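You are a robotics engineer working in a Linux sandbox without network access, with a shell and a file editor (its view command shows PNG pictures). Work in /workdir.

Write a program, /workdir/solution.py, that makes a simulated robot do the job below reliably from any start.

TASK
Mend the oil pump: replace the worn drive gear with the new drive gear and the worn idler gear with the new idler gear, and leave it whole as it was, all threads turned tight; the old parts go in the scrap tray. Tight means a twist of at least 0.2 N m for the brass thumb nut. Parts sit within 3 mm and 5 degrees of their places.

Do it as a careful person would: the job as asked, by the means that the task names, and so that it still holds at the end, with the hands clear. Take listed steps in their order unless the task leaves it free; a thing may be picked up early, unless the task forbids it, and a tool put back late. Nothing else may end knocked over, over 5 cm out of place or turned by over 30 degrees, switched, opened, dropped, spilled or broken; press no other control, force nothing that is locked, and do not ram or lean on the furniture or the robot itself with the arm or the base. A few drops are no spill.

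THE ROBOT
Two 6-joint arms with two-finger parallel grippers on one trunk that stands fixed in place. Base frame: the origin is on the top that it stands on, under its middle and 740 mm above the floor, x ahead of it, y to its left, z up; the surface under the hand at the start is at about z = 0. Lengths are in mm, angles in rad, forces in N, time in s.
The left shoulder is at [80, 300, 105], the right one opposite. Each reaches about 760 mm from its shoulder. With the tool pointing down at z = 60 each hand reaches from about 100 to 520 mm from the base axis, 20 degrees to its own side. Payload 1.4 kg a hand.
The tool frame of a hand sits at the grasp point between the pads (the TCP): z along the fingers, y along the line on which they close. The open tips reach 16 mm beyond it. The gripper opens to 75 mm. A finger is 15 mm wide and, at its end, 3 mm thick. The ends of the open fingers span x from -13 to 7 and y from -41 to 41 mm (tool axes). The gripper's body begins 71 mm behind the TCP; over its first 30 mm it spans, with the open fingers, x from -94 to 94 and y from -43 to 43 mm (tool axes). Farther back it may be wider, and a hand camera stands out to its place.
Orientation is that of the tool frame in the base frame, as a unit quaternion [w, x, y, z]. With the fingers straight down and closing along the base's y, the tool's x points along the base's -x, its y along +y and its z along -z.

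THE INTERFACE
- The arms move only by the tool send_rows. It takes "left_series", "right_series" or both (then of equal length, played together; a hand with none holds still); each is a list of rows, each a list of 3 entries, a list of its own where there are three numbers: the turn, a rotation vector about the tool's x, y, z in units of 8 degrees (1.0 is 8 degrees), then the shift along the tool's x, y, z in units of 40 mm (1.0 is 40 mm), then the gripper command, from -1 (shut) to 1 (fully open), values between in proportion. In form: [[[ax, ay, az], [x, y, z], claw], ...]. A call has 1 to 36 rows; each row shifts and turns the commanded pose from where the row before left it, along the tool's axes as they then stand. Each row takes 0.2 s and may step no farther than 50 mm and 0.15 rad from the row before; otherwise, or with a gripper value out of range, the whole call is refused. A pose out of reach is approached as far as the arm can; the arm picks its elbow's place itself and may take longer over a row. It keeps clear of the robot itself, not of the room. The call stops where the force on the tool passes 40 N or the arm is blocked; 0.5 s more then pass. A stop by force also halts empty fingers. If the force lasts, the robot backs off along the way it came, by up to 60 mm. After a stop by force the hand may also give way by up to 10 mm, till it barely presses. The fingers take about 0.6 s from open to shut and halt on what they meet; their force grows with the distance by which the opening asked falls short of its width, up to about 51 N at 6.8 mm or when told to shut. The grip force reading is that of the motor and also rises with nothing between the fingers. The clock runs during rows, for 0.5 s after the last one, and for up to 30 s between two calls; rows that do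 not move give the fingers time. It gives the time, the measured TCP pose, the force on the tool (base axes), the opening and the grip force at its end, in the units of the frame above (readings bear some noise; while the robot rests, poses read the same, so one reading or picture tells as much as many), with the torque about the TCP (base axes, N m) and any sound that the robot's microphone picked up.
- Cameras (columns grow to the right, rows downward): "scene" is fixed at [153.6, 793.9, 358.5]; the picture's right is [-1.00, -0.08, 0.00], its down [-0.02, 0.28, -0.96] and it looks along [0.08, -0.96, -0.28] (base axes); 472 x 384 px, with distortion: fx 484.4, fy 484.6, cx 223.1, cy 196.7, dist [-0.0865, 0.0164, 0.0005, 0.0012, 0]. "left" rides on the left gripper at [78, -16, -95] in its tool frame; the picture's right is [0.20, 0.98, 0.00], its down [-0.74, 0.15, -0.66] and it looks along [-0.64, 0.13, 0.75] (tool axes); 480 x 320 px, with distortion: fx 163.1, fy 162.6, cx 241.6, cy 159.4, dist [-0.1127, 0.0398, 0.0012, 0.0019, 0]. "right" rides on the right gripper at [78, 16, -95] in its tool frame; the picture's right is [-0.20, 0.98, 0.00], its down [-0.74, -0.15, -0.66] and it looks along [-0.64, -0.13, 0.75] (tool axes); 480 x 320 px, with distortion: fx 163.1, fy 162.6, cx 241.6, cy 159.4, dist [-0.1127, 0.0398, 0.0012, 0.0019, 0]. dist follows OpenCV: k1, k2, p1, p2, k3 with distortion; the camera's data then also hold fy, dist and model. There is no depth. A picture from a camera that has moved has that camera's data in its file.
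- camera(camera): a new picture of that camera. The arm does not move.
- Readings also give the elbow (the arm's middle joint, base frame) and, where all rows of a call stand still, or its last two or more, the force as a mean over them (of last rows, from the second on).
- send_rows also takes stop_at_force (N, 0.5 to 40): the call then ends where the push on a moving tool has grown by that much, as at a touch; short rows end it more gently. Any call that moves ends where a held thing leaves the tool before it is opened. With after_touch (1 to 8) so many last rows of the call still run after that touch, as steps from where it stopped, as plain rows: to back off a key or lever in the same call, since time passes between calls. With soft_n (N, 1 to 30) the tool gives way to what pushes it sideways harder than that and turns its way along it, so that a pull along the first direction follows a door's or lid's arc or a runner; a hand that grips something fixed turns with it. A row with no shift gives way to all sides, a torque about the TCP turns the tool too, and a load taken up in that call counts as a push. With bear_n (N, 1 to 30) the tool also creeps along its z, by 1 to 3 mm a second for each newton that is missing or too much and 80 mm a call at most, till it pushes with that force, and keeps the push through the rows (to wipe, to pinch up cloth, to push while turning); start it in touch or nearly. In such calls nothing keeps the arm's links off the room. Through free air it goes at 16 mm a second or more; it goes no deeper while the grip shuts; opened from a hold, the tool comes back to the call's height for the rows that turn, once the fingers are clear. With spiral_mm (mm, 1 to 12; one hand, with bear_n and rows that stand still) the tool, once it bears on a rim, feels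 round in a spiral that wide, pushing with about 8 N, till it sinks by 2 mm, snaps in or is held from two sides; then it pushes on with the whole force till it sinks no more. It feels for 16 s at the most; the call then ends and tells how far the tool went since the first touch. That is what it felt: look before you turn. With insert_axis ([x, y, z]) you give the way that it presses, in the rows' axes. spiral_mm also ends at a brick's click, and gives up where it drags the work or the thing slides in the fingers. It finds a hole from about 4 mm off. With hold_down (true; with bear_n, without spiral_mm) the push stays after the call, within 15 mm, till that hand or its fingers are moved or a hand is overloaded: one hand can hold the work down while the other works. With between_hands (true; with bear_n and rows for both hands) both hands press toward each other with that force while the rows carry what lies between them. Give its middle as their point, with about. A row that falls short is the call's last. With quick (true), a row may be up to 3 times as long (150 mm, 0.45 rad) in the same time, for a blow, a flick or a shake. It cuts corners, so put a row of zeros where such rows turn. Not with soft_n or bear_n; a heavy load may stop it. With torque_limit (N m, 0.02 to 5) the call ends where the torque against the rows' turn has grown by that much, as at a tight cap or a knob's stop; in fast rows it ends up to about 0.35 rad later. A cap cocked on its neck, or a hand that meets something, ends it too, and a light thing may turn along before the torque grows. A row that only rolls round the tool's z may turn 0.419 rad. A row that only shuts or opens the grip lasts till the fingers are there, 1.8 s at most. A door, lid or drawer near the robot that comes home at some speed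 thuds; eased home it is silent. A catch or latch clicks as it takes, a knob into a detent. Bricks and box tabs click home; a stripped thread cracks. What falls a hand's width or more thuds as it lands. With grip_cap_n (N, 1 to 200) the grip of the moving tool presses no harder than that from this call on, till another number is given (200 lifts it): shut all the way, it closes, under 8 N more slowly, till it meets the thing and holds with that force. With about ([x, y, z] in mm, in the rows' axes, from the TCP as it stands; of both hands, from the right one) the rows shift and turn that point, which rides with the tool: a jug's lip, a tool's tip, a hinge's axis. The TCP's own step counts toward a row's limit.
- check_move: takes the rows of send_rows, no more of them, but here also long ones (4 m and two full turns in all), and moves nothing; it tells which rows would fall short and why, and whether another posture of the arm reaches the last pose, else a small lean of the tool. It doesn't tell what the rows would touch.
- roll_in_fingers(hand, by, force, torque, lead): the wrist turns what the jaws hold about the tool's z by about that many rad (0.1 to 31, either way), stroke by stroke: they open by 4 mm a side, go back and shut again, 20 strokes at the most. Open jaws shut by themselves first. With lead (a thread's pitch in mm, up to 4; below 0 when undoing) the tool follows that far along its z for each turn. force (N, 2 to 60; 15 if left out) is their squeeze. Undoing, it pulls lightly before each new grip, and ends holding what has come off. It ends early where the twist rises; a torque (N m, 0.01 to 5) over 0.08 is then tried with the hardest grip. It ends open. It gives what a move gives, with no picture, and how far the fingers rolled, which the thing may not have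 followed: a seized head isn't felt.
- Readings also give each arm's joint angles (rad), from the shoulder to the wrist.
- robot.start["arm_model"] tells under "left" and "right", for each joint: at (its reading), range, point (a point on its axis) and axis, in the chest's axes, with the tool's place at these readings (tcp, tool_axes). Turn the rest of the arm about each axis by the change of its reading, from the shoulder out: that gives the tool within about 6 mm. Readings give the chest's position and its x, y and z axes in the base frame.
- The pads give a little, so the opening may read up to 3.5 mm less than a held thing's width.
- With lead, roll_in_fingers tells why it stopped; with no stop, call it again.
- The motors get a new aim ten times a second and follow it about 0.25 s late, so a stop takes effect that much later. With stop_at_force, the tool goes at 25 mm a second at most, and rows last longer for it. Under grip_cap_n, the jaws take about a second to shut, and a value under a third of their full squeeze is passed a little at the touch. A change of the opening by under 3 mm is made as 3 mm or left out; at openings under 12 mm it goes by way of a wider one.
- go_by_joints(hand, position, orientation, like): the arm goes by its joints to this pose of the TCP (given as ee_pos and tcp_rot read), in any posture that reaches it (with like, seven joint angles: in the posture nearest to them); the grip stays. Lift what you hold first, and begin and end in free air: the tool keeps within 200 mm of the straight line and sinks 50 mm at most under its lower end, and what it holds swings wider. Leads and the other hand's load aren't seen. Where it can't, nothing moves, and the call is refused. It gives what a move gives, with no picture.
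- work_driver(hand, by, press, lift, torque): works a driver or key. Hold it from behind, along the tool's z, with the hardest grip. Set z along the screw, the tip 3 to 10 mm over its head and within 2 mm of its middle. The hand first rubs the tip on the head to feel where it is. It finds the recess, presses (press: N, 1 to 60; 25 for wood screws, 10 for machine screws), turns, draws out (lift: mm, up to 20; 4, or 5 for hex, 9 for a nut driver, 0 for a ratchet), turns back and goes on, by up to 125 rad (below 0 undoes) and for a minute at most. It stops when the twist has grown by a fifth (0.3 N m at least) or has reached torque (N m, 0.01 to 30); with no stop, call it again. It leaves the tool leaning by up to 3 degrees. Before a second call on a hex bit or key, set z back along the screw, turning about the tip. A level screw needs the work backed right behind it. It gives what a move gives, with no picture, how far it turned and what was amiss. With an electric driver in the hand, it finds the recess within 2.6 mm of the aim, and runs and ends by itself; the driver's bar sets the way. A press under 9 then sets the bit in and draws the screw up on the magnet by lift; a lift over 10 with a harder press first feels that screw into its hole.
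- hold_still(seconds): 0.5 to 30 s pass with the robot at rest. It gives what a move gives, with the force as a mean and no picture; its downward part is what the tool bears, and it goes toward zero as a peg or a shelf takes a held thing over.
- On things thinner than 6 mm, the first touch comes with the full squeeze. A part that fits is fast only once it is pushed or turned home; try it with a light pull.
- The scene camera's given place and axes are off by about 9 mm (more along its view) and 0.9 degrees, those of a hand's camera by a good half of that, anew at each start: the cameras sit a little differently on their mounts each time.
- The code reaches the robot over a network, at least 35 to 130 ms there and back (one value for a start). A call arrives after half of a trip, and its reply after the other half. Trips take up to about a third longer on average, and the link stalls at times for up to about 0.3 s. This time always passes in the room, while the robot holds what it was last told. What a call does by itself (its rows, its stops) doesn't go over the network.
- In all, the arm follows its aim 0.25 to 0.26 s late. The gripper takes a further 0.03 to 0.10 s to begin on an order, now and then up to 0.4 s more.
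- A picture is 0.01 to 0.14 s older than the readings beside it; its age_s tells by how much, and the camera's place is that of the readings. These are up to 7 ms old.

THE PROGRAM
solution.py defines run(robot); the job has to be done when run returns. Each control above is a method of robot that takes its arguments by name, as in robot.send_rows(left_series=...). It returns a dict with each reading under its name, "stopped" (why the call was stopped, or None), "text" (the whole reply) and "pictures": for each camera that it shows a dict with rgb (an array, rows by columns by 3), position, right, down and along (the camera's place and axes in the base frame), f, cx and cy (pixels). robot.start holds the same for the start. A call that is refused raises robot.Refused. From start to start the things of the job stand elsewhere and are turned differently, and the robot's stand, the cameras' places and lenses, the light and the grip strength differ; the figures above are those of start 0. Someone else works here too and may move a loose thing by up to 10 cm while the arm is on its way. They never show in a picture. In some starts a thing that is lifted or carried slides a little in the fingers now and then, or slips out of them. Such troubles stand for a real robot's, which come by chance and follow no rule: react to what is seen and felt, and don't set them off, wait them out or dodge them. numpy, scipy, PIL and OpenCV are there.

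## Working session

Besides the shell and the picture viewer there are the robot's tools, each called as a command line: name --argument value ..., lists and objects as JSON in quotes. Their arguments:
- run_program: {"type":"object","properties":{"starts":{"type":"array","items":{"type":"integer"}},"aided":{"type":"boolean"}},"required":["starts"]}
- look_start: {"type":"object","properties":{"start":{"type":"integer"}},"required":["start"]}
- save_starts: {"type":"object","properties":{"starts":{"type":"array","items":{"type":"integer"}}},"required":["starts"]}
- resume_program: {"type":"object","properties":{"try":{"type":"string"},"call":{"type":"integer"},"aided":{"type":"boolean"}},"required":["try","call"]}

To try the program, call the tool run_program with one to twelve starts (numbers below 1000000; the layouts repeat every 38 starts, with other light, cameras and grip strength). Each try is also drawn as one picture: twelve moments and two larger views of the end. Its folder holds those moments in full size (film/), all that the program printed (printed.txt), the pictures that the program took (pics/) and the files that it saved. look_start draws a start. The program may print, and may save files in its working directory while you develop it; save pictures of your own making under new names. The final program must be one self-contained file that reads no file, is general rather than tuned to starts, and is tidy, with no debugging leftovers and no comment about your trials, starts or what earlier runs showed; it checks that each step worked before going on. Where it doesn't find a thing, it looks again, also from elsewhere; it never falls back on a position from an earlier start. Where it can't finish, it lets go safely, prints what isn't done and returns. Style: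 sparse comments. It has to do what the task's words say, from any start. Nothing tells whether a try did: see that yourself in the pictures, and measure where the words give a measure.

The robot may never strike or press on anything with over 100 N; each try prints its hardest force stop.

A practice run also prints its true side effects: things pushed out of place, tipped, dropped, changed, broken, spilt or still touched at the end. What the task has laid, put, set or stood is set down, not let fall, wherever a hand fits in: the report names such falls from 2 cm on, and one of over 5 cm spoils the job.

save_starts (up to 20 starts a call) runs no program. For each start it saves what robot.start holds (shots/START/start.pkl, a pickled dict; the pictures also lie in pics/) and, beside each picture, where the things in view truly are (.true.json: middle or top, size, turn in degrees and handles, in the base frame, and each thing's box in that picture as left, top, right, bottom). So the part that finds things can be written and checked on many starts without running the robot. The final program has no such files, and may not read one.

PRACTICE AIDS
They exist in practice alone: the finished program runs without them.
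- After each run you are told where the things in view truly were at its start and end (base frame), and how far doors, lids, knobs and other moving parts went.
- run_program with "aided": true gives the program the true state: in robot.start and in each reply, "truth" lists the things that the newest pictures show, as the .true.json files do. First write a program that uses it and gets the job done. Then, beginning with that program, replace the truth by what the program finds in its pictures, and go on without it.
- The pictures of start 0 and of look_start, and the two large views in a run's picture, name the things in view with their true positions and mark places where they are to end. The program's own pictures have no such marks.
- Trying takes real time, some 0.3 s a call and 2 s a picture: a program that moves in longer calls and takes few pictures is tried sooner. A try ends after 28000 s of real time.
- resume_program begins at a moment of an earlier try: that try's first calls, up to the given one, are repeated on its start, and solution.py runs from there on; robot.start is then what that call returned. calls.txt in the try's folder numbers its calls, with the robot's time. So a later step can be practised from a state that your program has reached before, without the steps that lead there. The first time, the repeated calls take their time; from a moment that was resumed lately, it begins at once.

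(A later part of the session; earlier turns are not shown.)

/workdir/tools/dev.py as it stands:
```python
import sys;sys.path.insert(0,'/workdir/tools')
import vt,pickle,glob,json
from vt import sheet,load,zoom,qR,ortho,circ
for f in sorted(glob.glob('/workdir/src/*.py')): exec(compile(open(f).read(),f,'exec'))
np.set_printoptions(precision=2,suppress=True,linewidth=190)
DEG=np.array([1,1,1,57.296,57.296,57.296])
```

```bash
cd /workdir && ls -la . src tools exp runs && cat src/a_geometry.py src/b_vision.py
```

```text
.:
total 44
drwxr-xr-x 10 agent agent 4096 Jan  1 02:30 .
drwxr-xr-x 22 root  root  4096 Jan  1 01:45 ..
drwxr-xr-x  3 agent agent 4096 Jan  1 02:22 exp
drwxr-xr-x  2 agent agent 4096 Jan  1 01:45 pics
drwxr-xr-x  6 agent agent 4096 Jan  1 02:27 runs
drwxr-xr-x 40 agent agent 4096 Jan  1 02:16 shots
-rw-r--r--  1 agent agent 1593 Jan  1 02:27 solution.py
drwxr-xr-x  2 agent agent 4096 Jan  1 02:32 src
drwxr-xr-x  3 agent agent 4096 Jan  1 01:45 start0
drwxr-xr-x  2 agent agent 4096 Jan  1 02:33 tools
drwxr-xr-x  2 agent agent 4096 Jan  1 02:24 view

exp:
total 24
drwxr-xr-x  3 agent agent 4096 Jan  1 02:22 .
drwxr-xr-x 10 agent agent 4096 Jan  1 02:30 ..
drwxr-xr-x  2 agent agent 4096 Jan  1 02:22 __pycache__
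-rw-r--r--  1 agent agent 1819 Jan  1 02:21 kin.py
-rw-r--r--  1 agent agent  897 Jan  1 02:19 lib0.py
-rw-r--r--  1 agent agent 2207 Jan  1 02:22 lib1.py

runs:
total 24
drwxr-xr-x  6 agent agent 4096 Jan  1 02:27 .
drwxr-xr-x 10 agent agent 4096 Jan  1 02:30 ..
drwxr-xr-x  3 agent agent 4096 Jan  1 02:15 002_start1
drwxr-xr-x  4 agent agent 4096 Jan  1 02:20 004_start0
drwxr-xr-x  4 agent agent 4096 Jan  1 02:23 005_start0
drwxr-xr-x  4 agent agent 4096 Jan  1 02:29 006_start10

src:
total 32
drwxr-xr-x  2 agent agent 4096 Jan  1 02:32 .
drwxr-xr-x 10 agent agent 4096 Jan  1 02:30 ..
-rw-r--r--  1 agent agent 1919 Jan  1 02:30 a_geometry.py
-rw-r--r--  1 agent agent 8704 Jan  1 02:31 b_vision.py
-rw-r--r--  1 agent agent 6704 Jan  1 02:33 c_shapes.py

tools:
total 28
drwxr-xr-x  2 agent agent 4096 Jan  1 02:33 .
drwxr-xr-x 10 agent agent 4096 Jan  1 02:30 ..
-rw-r--r--  1 agent agent  311 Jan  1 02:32 dev.py
-rw-r--r--  1 agent agent  465 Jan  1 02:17 layouts.py
-rw-r--r--  1 agent agent 2162 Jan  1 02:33 refine.py
-rw-r--r--  1 agent agent 1056 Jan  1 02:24 sheet.py
-rw-r--r--  1 agent agent 2629 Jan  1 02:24 vt.py
"""Mends the oil pump: nuts and cover off, worn gears to the scrap tray, new gears in, cover and nuts on.

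The arms are soft and their readings coarse, so every precise step is steered by fitting the edges
of the parts' shapes to the hand cameras' pictures. Lengths are in mm, angles in rad.
"""
import itertools

import cv2
import numpy as np
from scipy.spatial.transform import Rotation

inv = np.linalg.inv
norm = np.linalg.norm
rad = np.radians
UP = np.array([0.0, 0.0, 1.0])


class Trouble(Exception):
    """A step could not be done."""


# ---------------------------------------------------------------- poses

def rot(vector):
    return cv2.Rodrigues(np.asarray(vector, float))[0]


def rotvec(matrix):
    return Rotation.from_matrix(matrix).as_rotvec()


def frame(place=(0, 0, 0), axes=None):
    pose = np.eye(4)
    pose[:3, 3] = place
    if axes is not None:
        pose[:3, :3] = axes
    return pose


def spin(angle):
    return rot([0, 0, angle])


def upright(place, yaw=0.0):
    return frame(place, spin(yaw))


def yaw_of(pose):
    return np.arctan2(pose[1, 0] - pose[0, 1], pose[0, 0] + pose[1, 1])


def wrap(angle, period=2 * np.pi):
    return (angle + period / 2) % period - period / 2


def apply(pose, points):
    return np.asarray(points, float) @ pose[:3, :3].T + pose[:3, 3]


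def shifted(pose, by):
    return frame(by) @ pose


def nudged(pose, step):
    """The pose shifted by step[:3] and turned about its own origin by step[3:], both in outer axes."""
    return frame(pose[:3, 3] + step[:3], rot(step[3:]) @ pose[:3, :3])


def gap(start, end):
    """The step that nudges start onto end."""
    return np.r_[end[:3, 3] - start[:3, 3], rotvec(end[:3, :3] @ start[:3, :3].T)]


def unit(vectors):
    return vectors / np.maximum(norm(vectors, axis=-1, keepdims=True), 1e-9)


def cross_matrix(v):
    return np.array([[0, -v[2], v[1]], [v[2], 0, -v[0]], [-v[1], v[0], 0]])


# ---------------------------------------------------------------- pictures and edge fitting

ANY, YELLOW_IN, YELLOW_OUT, DARK_IN, RED_IN = range(5)


class Picture:
    """A picture as three maps (light, yellow, red) with its lens and the camera's pose."""

    def __init__(self, raw, pose=None):
        self.rgb = np.asarray(raw["rgb"])
        r, g, b = np.moveaxis(self.rgb.astype(np.float32), 2, 0)
        total = r + g + b + 30
        self.maps = np.dstack([2 * np.sqrt(total / 300), 2 * (r + g - 2 * b) / total, 3 * (r - g) / total])
        self.focal = np.array([raw["f"], raw.get("fy", raw["f"])], float)
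        self.centre = np.array([raw["cx"], raw["cy"]], float)
        self.dist = np.array(raw.get("dist", [0] * 5), float)
        self.size = np.array(self.rgb.shape[1::-1])
        if pose is None:
            u, _, v = np.linalg.svd(np.array([raw["right"], raw["down"], raw["along"]]).T)
            pose = frame(raw["position"], u @ v)
        self.pose = pose
        self.hand = []

    @property
    def eye(self):
        return self.pose[:3, 3]

    def project(self, points):
        """Pixels of points; those behind the camera or far to its side land outside the picture."""
        local = (np.asarray(points, float) - self.eye) @ self.pose[:3, :3]
        depth = np.maximum(local[..., 2], 1e-3)
        x, y = local[..., 0] / depth, local[..., 1] / depth
        k1, k2, p1, p2 = self.dist[:4]
        r = np.minimum(x * x + y * y, 4.0)
        s = 1 + k1 * r + k2 * r * r
        bent = np.stack([x * s + 2 * p1 * x * y + p2 * r + 2 * p2 * np.minimum(x * x, 4),
                         y * s + 2 * p2 * x * y + p1 * r + 2 * p1 * np.minimum(y * y, 4)], -1)
        pixels = bent * self.focal + self.centre
        return np.where((local[..., 2:] > 5) & (np.abs(x) + np.abs(y) < 5)[..., None], pixels, -999.0)

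    def rays(self, pixels):
        lens = np.array([[self.focal[0], 0, self.centre[0]], [0, self.focal[1], self.centre[1]], [0, 0, 1]])
        flat = cv2.undistortPointsIter(np.asarray(pixels, float).reshape(-1, 1, 2), lens, self.dist, None, None,
                                       (3, 30, 1e-7)).reshape(-1, 2)
        return np.c_[flat, np.ones(len(flat))] @ self.pose[:3, :3].T

    def on_level(self, pixels, z):
        rays = self.rays(pixels)
        return self.eye + rays * ((z - self.eye[2]) / np.minimum(rays[:, 2], -1e-3))[:, None]

    def shows(self, pixels, border=3):
        return ((pixels > border) & (pixels < self.size - 1 - border)).all(-1)

    def read(self, pixels, image=None):
        image = self.maps if image is None else image
        flat = np.asarray(pixels, np.float32).reshape(-1, 2)
        rows = -(-len(flat) // 1024)
        padded = np.zeros((rows * 1024, 2), np.float32)
        padded[:len(flat)] = flat
        values = cv2.remap(image, padded.reshape(rows, 1024, 2), None, cv2.INTER_LINEAR,
                           borderMode=cv2.BORDER_REPLICATE)
        return values.reshape(rows * 1024, -1)[:len(flat)].reshape(np.shape(pixels)[:-1] + image.shape[2:])


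class Edges:
    """Points on edges, each with the edge's direction (inside to its left) and its kind."""

    def __init__(self, points, along, outward, kind):
        self.points, self.along, self.outward = (np.asarray(a, float) for a in (points, along, outward))
        self.kind = np.broadcast_to(kind, len(self.points))

    @staticmethod
    def join(parts):
        return Edges(*(np.concatenate([getattr(p, key) for p in parts])
                       for key in ("points", "along", "outward", "kind")))

    @staticmethod
    def line(corners, outward, kind, spacing=2.0):
        corners = np.asarray(corners, float)
        length = np.r_[0, np.cumsum(norm(np.diff(corners, axis=0), axis=1))]
        count = max(1, round(length[-1] / spacing))
        at = (np.arange(count) + 0.5) * length[-1] / count

        def sample(s):
            return np.stack([np.interp(s, length, c) for c in corners.T], -1)

        along = unit(sample(at + 0.3) - sample(at - 0.3))
        out = np.cross(along, UP) if outward is None else np.broadcast_to(outward, along.shape)
        return Edges(sample(at), along, out, kind)

    def __len__(self):
        return len(self.points)

    def __getitem__(self, which):
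        return Edges(self.points[which], self.along[which], self.outward[which], self.kind[which])

    def moved(self, pose):
        axes = pose[:3, :3].T
        return Edges(apply(pose, self.points), self.along @ axes, self.outward @ axes, self.kind)

    def in_picture(self, picture):
        """Pixels and outward normals."""
        pixels = picture.project(self.points)
        along = unit(picture.project(self.points + 0.1 * self.along) - pixels)
        normals = along[:, ::-1] * [1, -1]
        side = ((picture.project(self.points + 0.1 * self.outward) - pixels) * normals).sum(1)
        return pixels, normals * np.where(side < 0, -1, 1)[:, None]


def contrast(change, kind):
    """How much a change of the maps from inside to outside looks like an edge of that kind."""
    light, yellow, red = np.moveaxis(change, -1, 0)
    plain = np.sqrt(light ** 2 + 0.5 * yellow ** 2 + 0.5 * red ** 2)
    return np.select([kind == YELLOW_IN, kind == YELLOW_OUT, kind == DARK_IN, kind == RED_IN],
                     [-yellow, yellow, light, -red], plain).clip(0)


def seek(picture, pixels, normals, kind, reach):
    """Offset along each normal to the best edge within reach, and that edge's contrast."""
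    steps = np.arange(-reach - 1.5, reach + 1.51, 0.5)
    line = pixels[:, None] + steps[:, None] * normals[:, None]
    across = 0.7 * normals[:, None, ::-1] * [1, -1]
    profile = (picture.read(line - across) + picture.read(line + across)) / 2
    strength = contrast(profile[:, 4:] - profile[:, :-4], kind[:, None])
    before, here, after = strength[:, :-2], strength[:, 1:-1], strength[:, 2:]
    steps = steps[3:-3]
    peaks = np.where((here >= before) & (here > after), here, 0)
    best = (np.sqrt(peaks) * np.exp(-0.5 * (steps / reach) ** 2)).argmax(1)
    rows = np.arange(len(best))
    before, here, after = before[rows, best], here[rows, best], after[rows, best]
    fine = 0.25 * (after - before) / np.maximum(2 * here - before - after, 1e-6)
    return steps[best] + fine.clip(-0.3, 0.3), peaks[rows, best]


class Fit:
    """A fitted pose, the information on it (as of nudged) and the share of its edges that were found."""

    def __init__(self, pose, information, support, count):
        self.pose, self.information, self.support, self.count = pose, information, support, count


def fit_edges(pose, views, spread, reaches=(4, 3, 2, 1.5, 1.5)):
    """Fits a pose to edges. views: (picture, function of the pose that gives the visible edges in its frame).

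    spread is the covariance of the first guess.
    """
    guess, prior = pose, inv(spread)
    information, found, count, shown = np.zeros((6, 6)), 0.0, 0, None
    for turn, reach in enumerate(reaches):
        if turn % 2 == 0:
            shown = [edges(pose) for _, edges in views]
        slopes, offsets, weights = [np.zeros((0, 6))], [np.zeros(0)], [np.zeros(0)]
        for (picture, _), local in zip(views, shown):
            if not len(local):
                continue
            edges = local.moved(pose)
            pixels, normals = edges.in_picture(picture)
            offset, strength = seek(picture, pixels, normals, edges.kind, reach)
            pull = np.stack([((picture.project(edges.points + 0.1 * e) - pixels) * normals).sum(1) / 0.1
                             for e in np.eye(3)], -1)
            slopes.append(np.c_[pull, np.cross(edges.points - pose[:3, 3], pull)])
            offsets.append(offset)
            weights.append((strength / 0.2 - 0.15).clip(0, 1) * picture.shows(pixels))
        slope, offset, weight = np.concatenate(slopes), np.concatenate(offsets), np.concatenate(weights)
        step, back = np.zeros(6), gap(pose, guess)
        for scale in (reach, 0.5 * reach, 0.35 * reach, 0.35 * reach):
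            trust = weight / (1 + ((offset - slope @ step) / scale) ** 2) ** 2
            information = (slope.T * trust) @ slope / (0.8 * reach) ** 2
            step = np.linalg.solve(information + prior, (slope.T * trust) @ offset / (0.8 * reach) ** 2 + prior @ back)
        pose = nudged(pose, step)
        count = len(offset)
        found = (np.minimum(3 * weight, 1) * (np.abs(offset - slope @ step) < 0.8)).sum()
    return Fit(pose, information, found / max(count, 1), count)


def spread_of(shift, turn):
    """A covariance from standard deviations in mm and degrees."""
    return np.diag(np.r_[np.broadcast_to(shift, 3), rad(np.broadcast_to(turn, 3))] ** 2 + 1e-12)
```

```bash
cd /workdir && cat src/c_shapes.py && cat /tmp/pm.py && cat exp/kin.py exp/lib1.py
```

```text
# ---------------------------------------------------------------- shapes

def disc(radius, x=0.0, y=0.0):
    a = np.linspace(0, 2 * np.pi, 48, endpoint=False)
    return np.c_[x + radius * np.cos(a), y + radius * np.sin(a)]


def box(x0, x1, y0, y1):
    return np.array([[x0, y0], [x1, y0], [x1, y1], [x0, y1]], float)


def hull(*outlines):
    return cv2.convexHull(np.vstack(outlines).astype(np.float32))[:, 0].astype(float)


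def rim(outline, z, kind=ANY, spacing=2.0):
    closed = np.vstack([outline, outline[:1]])
    return Edges.line(np.c_[closed, np.full(len(closed), z)], None, kind, spacing)


class Shape:
    """Upright prisms (outline, foot, top, kind of its outline or None), further rims, and holes (outline, floor)."""

    GRID = 0.25

    def __init__(self, prisms, rims=(), holes=(), spacing=1.5):
        self.prisms, self.rims = prisms, list(rims)
        self.ends = [(rim(outline, top, kind, spacing), rim(outline, foot, kind, spacing))
                     for outline, foot, top, kind in prisms if kind is not None]
        corners = np.vstack([p[0] for p in prisms])
        self.low = np.r_[corners.min(0) - 2, min(p[1] for p in prisms)]
        self.high = np.r_[corners.max(0) + 2, max(p[2] for p in prisms)]
        cells = tuple(np.ceil((self.high - self.low)[1::-1] / self.GRID).astype(int) + 1)
        self.foot, self.top = np.full(cells, 1e3, np.float32), np.full(cells, -1e3, np.float32)
        for outline, foot, top, _ in prisms:
            inside = self.raster(outline)
            self.foot[inside] = np.minimum(self.foot[inside], foot)
            self.top[inside] = np.maximum(self.top[inside], top)
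        for outline, floor in holes:
            inside = self.raster(outline)
            self.top[inside] = np.minimum(self.top[inside], floor)
        kernel = cv2.getStructuringElement(cv2.MORPH_ELLIPSE, (5, 5))
        self.top, self.foot = cv2.erode(self.top, kernel) - 0.3, cv2.dilate(self.foot, kernel) - 0.01

    def raster(self, outline):
        mask = np.zeros(self.top.shape, np.uint8)
        cv2.fillPoly(mask, [np.round((outline - self.low[:2]) / self.GRID * 16).astype(np.int32)], 1, shift=4)
        return mask > 0

    def holds(self, points):
        i = ((points[..., 0] - self.low[0]) / self.GRID + 0.5).clip(0, self.top.shape[1] - 1).astype(int)
        j = ((points[..., 1] - self.low[1]) / self.GRID + 0.5).clip(0, self.top.shape[0] - 1).astype(int)
        return (points[..., 2] < self.top[j, i]) & (points[..., 2] > self.foot[j, i])

    def edges(self, eye):
        """Rims, and the upright lines where flanks turn away from the eye."""
        parts = list(self.rims)
        for top, foot in self.ends:
            facing = ((eye - top.points) * top.outward).sum(1) > 0
            parts += [top[~facing], foot[facing]]
            if top.kind[0] == ANY:
                parts.append(top[facing])
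        for outline, foot, top, kind in self.prisms:
            if kind is None:
                continue
            sides = np.roll(outline, -1, 0) - outline
            normals = unit(sides[:, ::-1] * [1, -1])
            facing = ((eye[:2] - outline) * normals).sum(1) > 0
            convex = (np.roll(normals, 1, 0) * sides).sum(1) < 0
            for i in np.flatnonzero((facing != np.roll(facing, 1)) & convex):
                ends = [[*outline[i], foot + 0.7], [*outline[i], top - 0.7]]
                parts.append(Edges.line(ends, [*(normals[i] + normals[i - 1]), 0], kind, 1.5))
        return Edges.join(parts)


def hidden(points, eye, shape, pose):
    """Which points a shape at that pose hides from the eye."""
    back = inv(pose)
    points, eye = apply(back, points), apply(back, eye)
    ray = eye - points
    ray[np.abs(ray) < 1e-6] = 1e-6
    a, b = (shape.low - points) / ray, (shape.high - points) / ray
    enter, leave = np.minimum(a, b).max(1).clip(0), np.maximum(a, b).min(1).clip(None, 1)
    result = np.zeros(len(points), bool)
    through = np.flatnonzero(leave > enter)
    if len(through):
        at = enter[through, None] + (leave - enter)[through, None] * np.linspace(0, 1, 70) ** 1.5
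        result[through] = shape.holds(points[through, None] + at[..., None] * ray[through, None]).any(1)
    return result


class Finger:
    """The finger on the +y side of the tool, its pad at y = 0."""

    Z = np.array([14.7, 6.7, -1.3, -7.3, -16.3, -31.3, -43.3, -62.0, -75.0])
    OUTER = np.array([2.68, 4.18, 5.64, 6.48, 9.12, 15.54, 20.5, 27.0, 27.0])
    INNER = np.array([0.0, 0.17, 0.26, 0.69, 1.27, 2.21, 3.07, 4.0, 4.0])
    BACK = np.array([-4.0, -12.3, -19.3, -24.8, -33.2, -46.9, -58.5, -100.0, -100.0])
    FRONT = 6.2
    low, high = np.array([-100.0, -0.5, -75.0]), np.array([8.0, 29.0, 16.0])

    @classmethod
    def holds(cls, points):
        x, y, z = np.moveaxis(points, -1, 0)
        outer, inner, back = (np.interp(-z, -cls.Z, side) for side in (cls.OUTER, cls.INNER, cls.BACK))
        return (x < cls.FRONT + 1.5) & (x > back - 1.5) & (y > inner - 0.5) & (y < outer + 1.5)

    @classmethod
    def poses(cls, width):
        return [frame([0, side * width / 2, 0], np.diag([1.0, side, 1.0])) for side in (1, -1)]

    @classmethod
    def outline(cls, width, eye):
        """The edges of both fingers against the bench, in the tool's frame."""
        z, parts = cls.Z[:7], []
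        for side, pose in zip((1, -1), cls.poses(width)):
            lines = [Edges.line(np.c_[cls.FRONT + 0 * z, cls.OUTER[:7], z], [0, 1, 0], DARK_IN, 1.5),
                     Edges.line([[cls.FRONT, 0.5, z[0]], [cls.FRONT, 2.2, z[0]]], UP, DARK_IN, 0.8)]
            if width / 2 - side * eye[1] > 12:
                lines.append(Edges.line(np.c_[cls.BACK[:7], cls.INNER[:7], z], [0, -1, 0], DARK_IN, 1.5))
            parts.append(Edges.join(lines).moved(pose))
        return Edges.join(parts)


def visible(picture, edges, others):
    """Which of these edges show, with others (shape, pose) and the picture's own hand about."""
    shown = picture.shows(picture.project(edges.points))
    for shape, pose in list(others) + picture.hand:
        index = np.flatnonzero(shown)
        shown[index] = ~hidden(edges.points[index], picture.eye, shape, pose)
    return shown


def view_of(picture, parts, others=()):
    """A view for fit_edges of parts (shape, pose in the fitted frame) among others (shape, pose)."""

    def edges(pose):
        placed = [(shape, pose @ inner) for shape, inner in parts]
        local = Edges.join([shape.edges(apply(inv(at), picture.eye)).moved(inner)
                            for (shape, at), (_, inner) in zip(placed, parts)])
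        return local[visible(picture, local.moved(pose), placed + list(others))]

    return picture, edges

exec(open('/workdir/tools/dev.py').read())
import kin
M=pickle.load(open('/tmp/mount.pkl','rb'))
def coarse(pic,w):
    e=Finger.outline(w,pic.eye);px,n=e.in_picture(pic)
    g=np.arange(-18,18.1,1.5);S=np.array(list(itertools.product(g,g,g)))
    p=pic.project(e.points[None,::3]+S[:,None]);n=n[::3]
    L=np.ascontiguousarray(pic.maps[...,0])
    sc=(pic.read(p+2*n,L)-pic.read(p-2*n,L)).clip(-.2,.4).mean(1)
    return S[sc.argmax()]
def calib(h,shots):
    v=[(Picture(s['pic'],M[h]),s['r'][h+'_width']) for s in shots]
    f=fit_edges(frame(coarse(*v[0])),[(p,(lambda T,p=p,w=w:Finger.outline(w,apply(inv(T),p.eye)))) for p,w in v],spread_of(6,.5))
    return inv(f.pose)@M[h]
def tcp(r,h): return frame(r[h+'_ee_pos'],qR(r[h+'_tcp_rot']))
def model(m):
    body=hull(disc(m['R'],0,16),disc(m['R'],0,-16),disc(m['r'],0,62),disc(m['r'],0,-62))
    plate=box(-m['px'],m['px'],-m['py'],m['py'])
    bolts=[(sx*m['bx'],sy*m['by']) for sx in(-1,1) for sy in(-1,1)]
    jig=Shape([(plate,m['p0'],m['pz'],YELLOW_IN),(body,8,69,None)]+[(disc(5.5,*b),8,13,None) for b in bolts]+[(box(-50,0,-10,10),35,60,None),(box(0,80,-5,5),20,45,None),(disc(24,75,0),10,16,None)],
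      [rim(box(m['l0'],m['l1'],-m['ly'],m['ly']),m['pz']+.2,YELLOW_OUT)]+[rim(disc(m['br'],*b),m['bz'],YELLOW_OUT,1.5) for b in bolts],spacing=2.5)
    cover=Shape([(body,0,10,None)]+[(disc(12,0,y),10,18,None) for y in(-16,16)]+[(disc(10,0,y),10,18,None) for y in(-62,62)]+[(disc(6,0,16),18,34,None)],
      [rim(body,m['cz']),rim(disc(m['pr'],0,-16),m['plz'],YELLOW_IN,1)])
    nut=Shape([(disc(m['nr']),m['nz'],m['nt'],YELLOW_IN)],[rim(disc(m['hr']),m['nt'],DARK_IN,1)])
    return [(jig,np.eye(4)),(cover,frame([0,0,69])),(nut,frame([0,62,87])),(nut,frame([0,-62,87]))]
m=dict(p0=0,R=27,r=12,px=49.5,py=94.5,bx=39,by=84,pz=8,l0=-48,l1=-37.3,ly=35,br=7.5,bz=9,cz=10,pr=7,plz=18.5,nr=13.5,nz=4,nt=16,hr=4)
if __name__=='__main__':
  parts=model(m)
  D=load('006_start10')['shots'];out=[];ims=[]
  for h,ii in(('right',(0,1,2)),('left',(5,6,7))):
    mount=calib(h,[D[i] for i in ii]);print(mount[:3,3])
    PUMP=frame([220,0,0])
    for s in D:
        if s['tag']!='pump' or s['cam']!=h: continue
        T=tcp(s['r'],h);p=Picture(s['pic'],T@mount);p.hand=[(Finger,T@f) for f in Finger.poses(s['r'][h+'_width'])]
        v=view_of(p,parts)
        f=fit_edges(PUMP,[v],spread_of(10,3),(12,10,8,6,4,3,2,1.5,1.5))
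        Tt=PUMP@inv(f.pose)@T
        print(h,np.array(s['r'][h+'_joint angles'])[kin.J],gap(T,Tt)*DEG,round(f.support,2),f.count)
        out.append(dict(h=h,T=T,Tt=Tt,s=s,f=f,mount=mount))
        e=v[1](f.pose).moved(f.pose)
        ims.append(zoom(s['pic'],(100,0,400,200),1.6,[(p.project(e.points),(255,0,255))]))
  sheet(ims[::3],'a',4)
  pickle.dump([{k:v for k,v in o.items() if k!='f'} for o in out],open('/tmp/fits.pkl','wb'))
import numpy as np
from scipy.spatial.transform import Rotation as Rot
np.set_printoptions(precision=2,suppress=True,linewidth=170)
def rot(v): return Rot.from_rotvec(v).as_matrix()
def rvec(R): return Rot.from_matrix(R).as_rotvec()
def qR(q): return Rot.from_quat([q[1],q[2],q[3],q[0]]).as_matrix()
DOWN=np.diag([-1.,1,-1])
def Rz(a): return rot([0,0,np.radians(a)])
def Ry(a): return rot([0,np.radians(a),0])
def Rx(a): return rot([np.radians(a),0,0])
def T4(R,p):
    T=np.eye(4);T[:3,:3]=R;T[:3,3]=p;return T
inv=np.linalg.inv
J=[0,1,3,4,5,6]
class Kin:
    def __init__(s,start,h):
        m=start['arm_model'][h]
        s.at=np.array(m['at'])[J]; s.lim=np.array(m['range'])[J]
        s.pt=np.array(m['point'])[J]+[0,0,105.]; s.ax=np.array(m['axis'],float)[J]
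        s.ax/=np.linalg.norm(s.ax,axis=1)[:,None]
        u,_,v=np.linalg.svd(np.array(m['tool_axes']).T)
        s.T0=T4(u@v,np.array(m['tcp'])+[0,0,105.])
    def fk(s,q,jac=False):
        T=np.eye(4);A=[];P=[]
        for a,p,d in zip(s.ax,s.pt,q-s.at):
            A.append(T[:3,:3]@a);P.append(T[:3,:3]@p+T[:3,3])
            R=rot(a*d);T=T@T4(R,p-R@p)
        T=T@s.T0
        if not jac: return T
        A=np.array(A);return T,np.vstack([np.cross(A,T[:3,3]-np.array(P)).T,A.T])
    def ik(s,G,q=None):
        q=s.at.copy() if q is None else np.array(q,float)
        W=np.array([1,1,1,200,200,200.])
        for i in range(60):
            T,Jm=s.fk(q,True)
            e=np.r_[G[:3,3]-T[:3,3],rvec(G[:3,:3]@T[:3,:3].T)]*W
            if np.abs(e).max()<1e-3: return q
            Jw=Jm*W[:,None]
            d=np.linalg.solve(Jw.T@Jw+1*np.eye(6),Jw.T@e)
            q=q+d*min(1,0.4/np.abs(d).max())
        return None
    def margin(s,G):
        q=s.ik(G)
        return -9 if q is None else min((q-s.lim[:,0]).min(),(s.lim[:,1]-q).min())
from kin import *
import pickle,time,os
def pose(r,h): return T4(qR(r[h+'_tcp_rot']),r[h+'_ee_pos'])
def rows_to(A,B,claw,step=30,turn=0.12):
    p0,R0,p1,R1=A[:3,3],A[:3,:3],B[:3,3],B[:3,:3]
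    rv=rvec(R0.T@R1)
    n=max(1,int(np.ceil(max(np.linalg.norm(p1-p0)/step,np.linalg.norm(rv)/turn))))
    rows=[];R=R0
    for i in range(n):
        rows.append([list(map(float,rv/n/np.radians(8))),list(map(float,R.T@(p1-p0)/n/40)),float(claw)])
        R=R@rot(rv/n)
    return rows
def P(p,yaw=0,pitch=0,roll=0):
    "yaw: heading of the tool's -x; pitch: fingers outward"
    return T4(Rz(yaw)@Ry(-pitch)@DOWN@Rz(roll),p)
class Bot:
    def __init__(s,robot):
        s.robot=robot;s.r=robot.start
        s.kin={h:Kin(robot.start,h) for h in('left','right')} if 'arm_model' in robot.start else {h:Kin(pickle.load(open('/workdir/shots/0/start.pkl','rb')),h) for h in('left','right')}
        s.cmd={h:pose(s.r,h) for h in s.kin};s.claw={h:1. for h in s.kin}
        s.log=[];s.shots=[]
    def q(s,h): return np.array(s.r[h+'_joint angles'])[J]
    def show(s,tag,h):
        r=s.r;T=pose(r,h);C=s.cmd[h]
        print(tag,h,r['time_s'],T[:3,3],'err',T[:3,3]-C[:3,3],np.degrees(rvec(T[:3,:3]@C[:3,:3].T)),'F',r[h+'_force'],r[h+'_torque'],'w',r[h+'_width'],r[h+'_grip_force'],r['stopped'])
    def go(s,h,G,claw=None,step=30,tag='go',quiet=False,**k):
        if claw is not None: s.claw[h]=claw
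        m=s.kin[h].margin(G)
        if m<0.0: print('UNREACHABLE',G[:3,3],m);return False
        rows=rows_to(s.cmd[h],G,s.claw[h],step)
        for i in range(0,len(rows),36):
            s.r=s.robot.send_rows(**{h+'_series':rows[i:i+36]},**k)
            if s.r['stopped']: break
        s.cmd[h]=G
        s.log.append((h,G,{k:v for k,v in s.r.items() if k!='pictures'}))
        if not quiet: s.show(tag,h)
        if s.r['stopped']: s.cmd[h]=pose(s.r,h)
        return True
    def snap(s,c,tag=''):
        r=s.robot.camera(camera=c)
        s.shots.append(dict(cam=c,tag=tag,pic=r['pictures'][c],r={k:v for k,v in s.r.items() if k!='pictures'},truth=r.get('truth'),cmd=dict(s.cmd)))
        return r['pictures'][c]
    def save(s):
        pickle.dump(dict(log=s.log,shots=s.shots),open('data.pkl','wb'))
```

```bash
cd /workdir && cat tools/dev.py tools/sheet.py tools/vt.py tools/refine.py tools/layouts.py; cat solution.py; cat /tmp/arm.py
```

```text
import sys;sys.path.insert(0,'/workdir/tools')
import vt,pickle,glob,json
from vt import sheet,load,zoom,qR,ortho,circ
for f in sorted(glob.glob('/workdir/src/*.py')): exec(compile(open(f).read(),f,'exec'))
np.set_printoptions(precision=2,suppress=True,linewidth=190)
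DEG=np.array([1,1,1,57.296,57.296,57.296])
import pickle,sys,cv2,numpy as np
def sheet(ims,name,cols=3,scale=1.0,labels=None):
    out=[]
    for i,im in enumerate(ims):
        im=cv2.resize(np.ascontiguousarray(im),None,fx=scale,fy=scale,interpolation=cv2.INTER_CUBIC)
        cv2.putText(im,str(labels[i] if labels else i),(5,18),0,0.55,(255,255,0),2)
        out.append(im)
    H=max(o.shape[0] for o in out);W=max(o.shape[1] for o in out)
    out=[cv2.copyMakeBorder(o,0,H-o.shape[0],0,W-o.shape[1],0) for o in out]
    while len(out)%cols: out.append(out[0]*0)
    M=np.vstack([np.hstack(out[i:i+cols]) for i in range(0,len(out),cols)])
    cv2.imwrite(f'/workdir/view/{name}.png',M[...,::-1])
if __name__=='__main__':
    d=pickle.load(open(sys.argv[1]+'/data.pkl','rb'))
    idx=eval(sys.argv[2]);idx=[i for i in idx if i<len(d['shots'])]
    sheet([d['shots'][i]['pic']['rgb'][::-1,::-1] if d['shots'][i]['cam']!='scene' else d['shots'][i]['pic']['rgb'] for i in idx],sys.argv[5] if len(sys.argv)>5 else 'a',int(sys.argv[3]),float(sys.argv[4]),[f"{i} {d['shots'][i]['tag']}" for i in idx])
import sys;sys.path.insert(0,'/workdir/exp');sys.path.insert(0,'/workdir/tools')
from kin import *
from sheet import sheet
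import pickle,cv2
def load(run): return pickle.load(open(f'/workdir/runs/{run}/data.pkl','rb'))
def camT(pic):
    u,_,v=np.linalg.svd(np.array([pic['right'],pic['down'],pic['along']]).T)
    return T4(u@v,pic['position'])
def proj(pic,T,X):
    X=np.atleast_2d(np.asarray(X,float));c=(X-T[:3,3])@T[:3,:3]
    x=c[:,0]/c[:,2];y=c[:,1]/c[:,2];k1,k2,p1,p2=pic['dist'][:4];r=x*x+y*y;s=1+k1*r+k2*r*r
    return np.c_[pic['f']*(x*s+2*p1*x*y+p2*(r+2*x*x))+pic['cx'],pic['fy']*(y*s+p1*(r+2*y*y)+2*p2*x*y)+pic['cy']]
def ray(pic,T,uv):
    K=np.array([[pic['f'],0,pic['cx']],[0,pic['fy'],pic['cy']],[0,0,1]])
    n=cv2.undistortPointsIter(np.asarray(uv,float).reshape(-1,1,2),K,np.array(pic['dist'],float),None,None,(3,50,1e-9)).reshape(-1,2)
    return np.c_[n,np.ones(len(n))]@T[:3,:3].T
def onz(pic,T,uv,z):
    d=ray(pic,T,uv);return T[:3,3]+d*((z-T[2,3])/d[:,2])[:,None]
def zoom(pic,box=None,k=4,pts=(),grid=0,flip=True):
    "box in unflipped px x0,y0,x1,y1"
    im=pic['rgb'];H,W=im.shape[:2]
    x0,y0,x1,y1=box or (0,0,W,H);x0=max(0,int(x0));y0=max(0,int(y0));x1=min(W,int(x1));y1=min(H,int(y1))
    o=cv2.resize(np.ascontiguousarray(im[y0:y1,x0:x1]),None,fx=k,fy=k,interpolation=cv2.INTER_CUBIC)
    for P,col in pts:
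        for u,v in np.atleast_2d(P):
            if abs(u)<2000 and abs(v)<2000: cv2.circle(o,(int(((u-x0+.5)*k-.5)*16),int(((v-y0+.5)*k-.5)*16)),16,col,-1,cv2.LINE_AA,4)
    if grid:
        for u in range(-(-x0//grid)*grid,x1,grid):
            for v in range(-(-y0//grid)*grid,y1,grid): cv2.drawMarker(o,(int((u-x0+.5)*k),int((v-y0+.5)*k)),(0,255,255),0,5,1)
            cv2.putText(o,str(u),(int((u-x0+.5)*k)-12,o.shape[0]-4),0,0.4,(0,255,255),1)
        for v in range(-(-y0//grid)*grid,y1,grid): cv2.putText(o,str(v),(0,int((v-y0+.5)*k)+4),0,0.4,(0,255,255),1)
        return o
    return np.ascontiguousarray(o[::-1,::-1]) if flip else o
def ortho(pic,T,z,x0,x1,y0,y1,k=5):
    "top view at height z: x up, y left"
    xs=np.arange(x1,x0,-1/k);ys=np.arange(y1,y0,-1/k)
    X,Y=np.meshgrid(xs,ys,indexing='ij');uv=proj(pic,T,np.c_[X.ravel(),Y.ravel(),np.full(X.size,z)]).astype(np.float32).reshape(*X.shape,2)
    o=cv2.remap(pic['rgb'],uv[...,0],uv[...,1],cv2.INTER_CUBIC)
    for x in range(-(-x0//10)*10,x1,10):
        for y in range(-(-y0//10)*10,y1,10): cv2.drawMarker(o,(int((y1-y)*k),int((x1-x)*k)),(0,255,255) if x and y else (255,0,0),0,5,1)
    return o
def circ(c,r,n=40): a=np.linspace(0,2*np.pi,n,endpoint=False);return np.array(c)+r*np.c_[np.cos(a),np.sin(a),0*a]
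def refine(model,m,free,items,iters=3,reach=2,prior=None,SP=None):
    """items: dicts with picture p, pose (of the parts' frame), others. model(m)->parts"""
    SP=spread_of(10,3) if SP is None else SP
    for it in range(iters):
        parts=model(m);pert=[model({**m,k:m[k]+1e-3}) for k in free]
        n=len(free);H=np.zeros((n,n));b=np.zeros(n);rs=[]
        for o in items:
            p=o['p'];sel=o.get('sel',lambda P:P)
            f=fit_edges(o['pose'],[view_of(p,sel(parts),o.get('others',()))],o.get('SP',SP),(reach,reach,1.5,1.5));o['pose']=T=f.pose;o['f']=f
            def loc(parts): return Edges.join([s.edges(apply(inv(T@i),p.eye)).moved(i) for s,i in sel(parts)])
            e0=loc(parts);e=e0.moved(T)
            vis=visible(p,e,[(s,T@i) for s,i in sel(parts)]+list(o.get('others',())))
            e=e[vis];px,nr=e.in_picture(p);off,st=seek(p,px,nr,e.kind,reach)
            A=[]
            for q in pert:
                e1=loc(q)
                if len(e1)!=len(e0): A.append(np.zeros(len(e)));continue
                dd=((p.project(apply(T,e1.points[vis]))-px)*nr).sum(1)/1e-3
                A.append(np.where(np.abs(dd)<20,dd,0))
            A=np.stack(A,-1)
            B=np.stack([((p.project(apply(nudged(T,1e-4*k),e0.points[vis]))-px)*nr).sum(1)/1e-4 for k in np.eye(6)],-1)
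            W=(st/.2-.15).clip(0,1)/(1+(off/(.4*reach))**2)**2;rs.append(off[W>.1])
            BB=inv((B.T*W)@B+inv(o.get('SP',SP)));AB=(A.T*W)@B
            H+=(A.T*W)@A-AB@BB@AB.T;b+=(A.T*W)@off-AB@BB@((B.T*W)@off)
        d=np.linalg.solve(H+np.eye(n)*1,b)
        for k,x in zip(free,d): m[k]+=x
        print(it,round(np.concatenate(rs).std(),3),'support',np.mean([o['f'].support for o in items]).round(3),{k:round(float(m[k]),2) for k in free})
    print('sd',dict(zip(free,np.sqrt(np.diag(inv(H+np.eye(n)))).round(2).tolist())))
    return m
def overlay(o,parts,box=None,k=5,pad=12,step=1):
    p=o['p'];T=o['pose'];e=view_of(p,o.get('sel',lambda P:P)(parts),o.get('others',()))[1](T).moved(T);px=p.project(e.points)
    if box is None: box=(*(px.min(0)-pad),*(px.max(0)+pad))
    return zoom(dict(rgb=p.rgb),box,k,[(px[::step],(255,0,255))])
import json,pickle,numpy as np
rows={}
for s in range(38):
    T={}
    for c in ['scene','left','right']:
        for t in json.load(open(f'shots/{s}/pics/000_{c}.true.json'))['things']:
            T.setdefault(t['name'],set()).add((tuple(t.get('centre',t.get('top',[]))),t.get('yaw'),tuple(t.get('size',[]))))
    for k,v in T.items():
        rows.setdefault(k,[]).append((s,sorted(v)))
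for k,v in rows.items():
    print(k)
    for s,x in v: print('   ',s,*x)
import sys;sys.path.insert(0,'/workdir/exp')
from lib1 import *
def run(robot):
    b=Bot(robot)
    R='right';L='left'
    for h,s in((R,-1),(L,1)):
        b.go(h,P([280,s*290,150]))
        b.go(h,P([330,s*330,100],yaw=s*30,pitch=-10))
        for c in (1,0.33,-0.33,-1):
            b.claw[h]=c
            b.r=robot.send_rows(**{h+'_series':[[[0,0,0],[0,0,0],c]]*5});b.show('claw',h)
            b.snap(h,'claw')
        b.snap('scene')
        b.go(h,P([280,s*290,150]),claw=1)
    h=R;k=b.kin[h]
    G=P([280,-300,120]);b.go(h,G)
    q0=k.ik(G)
    def step(q,n=1):
        b.go(h,k.fk(q),quiet=True)
        print('%6.1f'%b.r['time_s'],(q-q0)*1000,(b.q(h)-q0)*1000,(q-b.q(h))*1000,b.r[h+'_force'],b.r[h+'_torque'])
    np.set_printoptions(precision=0,formatter={'float':lambda x:'%4.0f'%x})
    for i in range(4): step(q0)
    u=np.array([4,4,4,8,8,10])/1000
    for i in list(range(1,13))+[12,12,12]+list(range(11,-9,-1))+[-8,-8,-8]+list(range(-7,1)): step(q0+u*i)
    np.set_printoptions(precision=2,formatter=None)
    rng=np.random.default_rng(0)
    for h,s in((R,-1),(L,1)):
        b.go(h,P([260,s*200,155]))
        n=0
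        while n<22:
            p=np.array([220,0,140])+rng.uniform(-1,1,3)*[35,60,0]+[0,0,rng.uniform(0,40)]
            G=P(p,yaw=-s*rng.uniform(-10,120),pitch=0)
            G[:3,:3]=Rz(-s*60)@Ry(-rng.uniform(-3,25))@Rz(s*60)@G[:3,:3]
            if b.kin[h].margin(G)<0.03: continue
            n+=1
            b.go(h,G,quiet=True);b.go(h,G);b.snap(h,'pump')
        b.go(h,P([220,s*100,150],yaw=-s*45))
        b.go(h,P([260,s*300,155]))
    b.save()
exec(open('/workdir/tools/dev.py').read())
import kin
F=pickle.load(open('/tmp/fits2.pkl','rb'));st=pickle.load(open('shots/10/start.pkl','rb'))
for h in('right','left'):
    k=kin.Kin(st,h);G=[o for o in F if o['h']==h]
    A=[];y=[];lag=[]
    for o in G:
        q=k.ik(o['T']);_,Jm=k.fk(q,True);e=gap(o['T'],o['Tt'])
        qc=k.ik(o['s']['cmd'][h]);R=o['T'][:3,:3]
        dq=np.linalg.solve(Jm,e)
        print(h,e*DEG,'dq',(dq*1000).round(0),'lag',((qc-q)*1000).round(0),'sd',np.sqrt(np.diag(inv(o['info'])))*DEG)
        A.append(np.c_[Jm,np.block([[R,np.zeros((3,3))],[np.zeros((3,3)),R]]),Jm*np.sign(qc-q)]);y.append(e)
    for cols in (list(range(6)),list(range(12)),list(range(18))):
        W=np.array([1,1,1,100,100,100])
        AA=np.vstack([a[:,cols]*W[:,None] for a in A]);yy=np.concatenate([e*W for e in y])
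        pr=1/np.r_[np.full(6,.03),np.full(3,1.5),np.full(3,.01),np.full(6,.01)][cols]
        x=np.linalg.solve(AA.T@AA+np.diag(pr**2)*.25,AA.T@yy)
        print(x*np.r_[np.full(6,1e3),1,1,1,np.full(9,1e3)][cols],'res',((yy-AA@x).reshape(-1,6)/W).std(0)*DEG)
```

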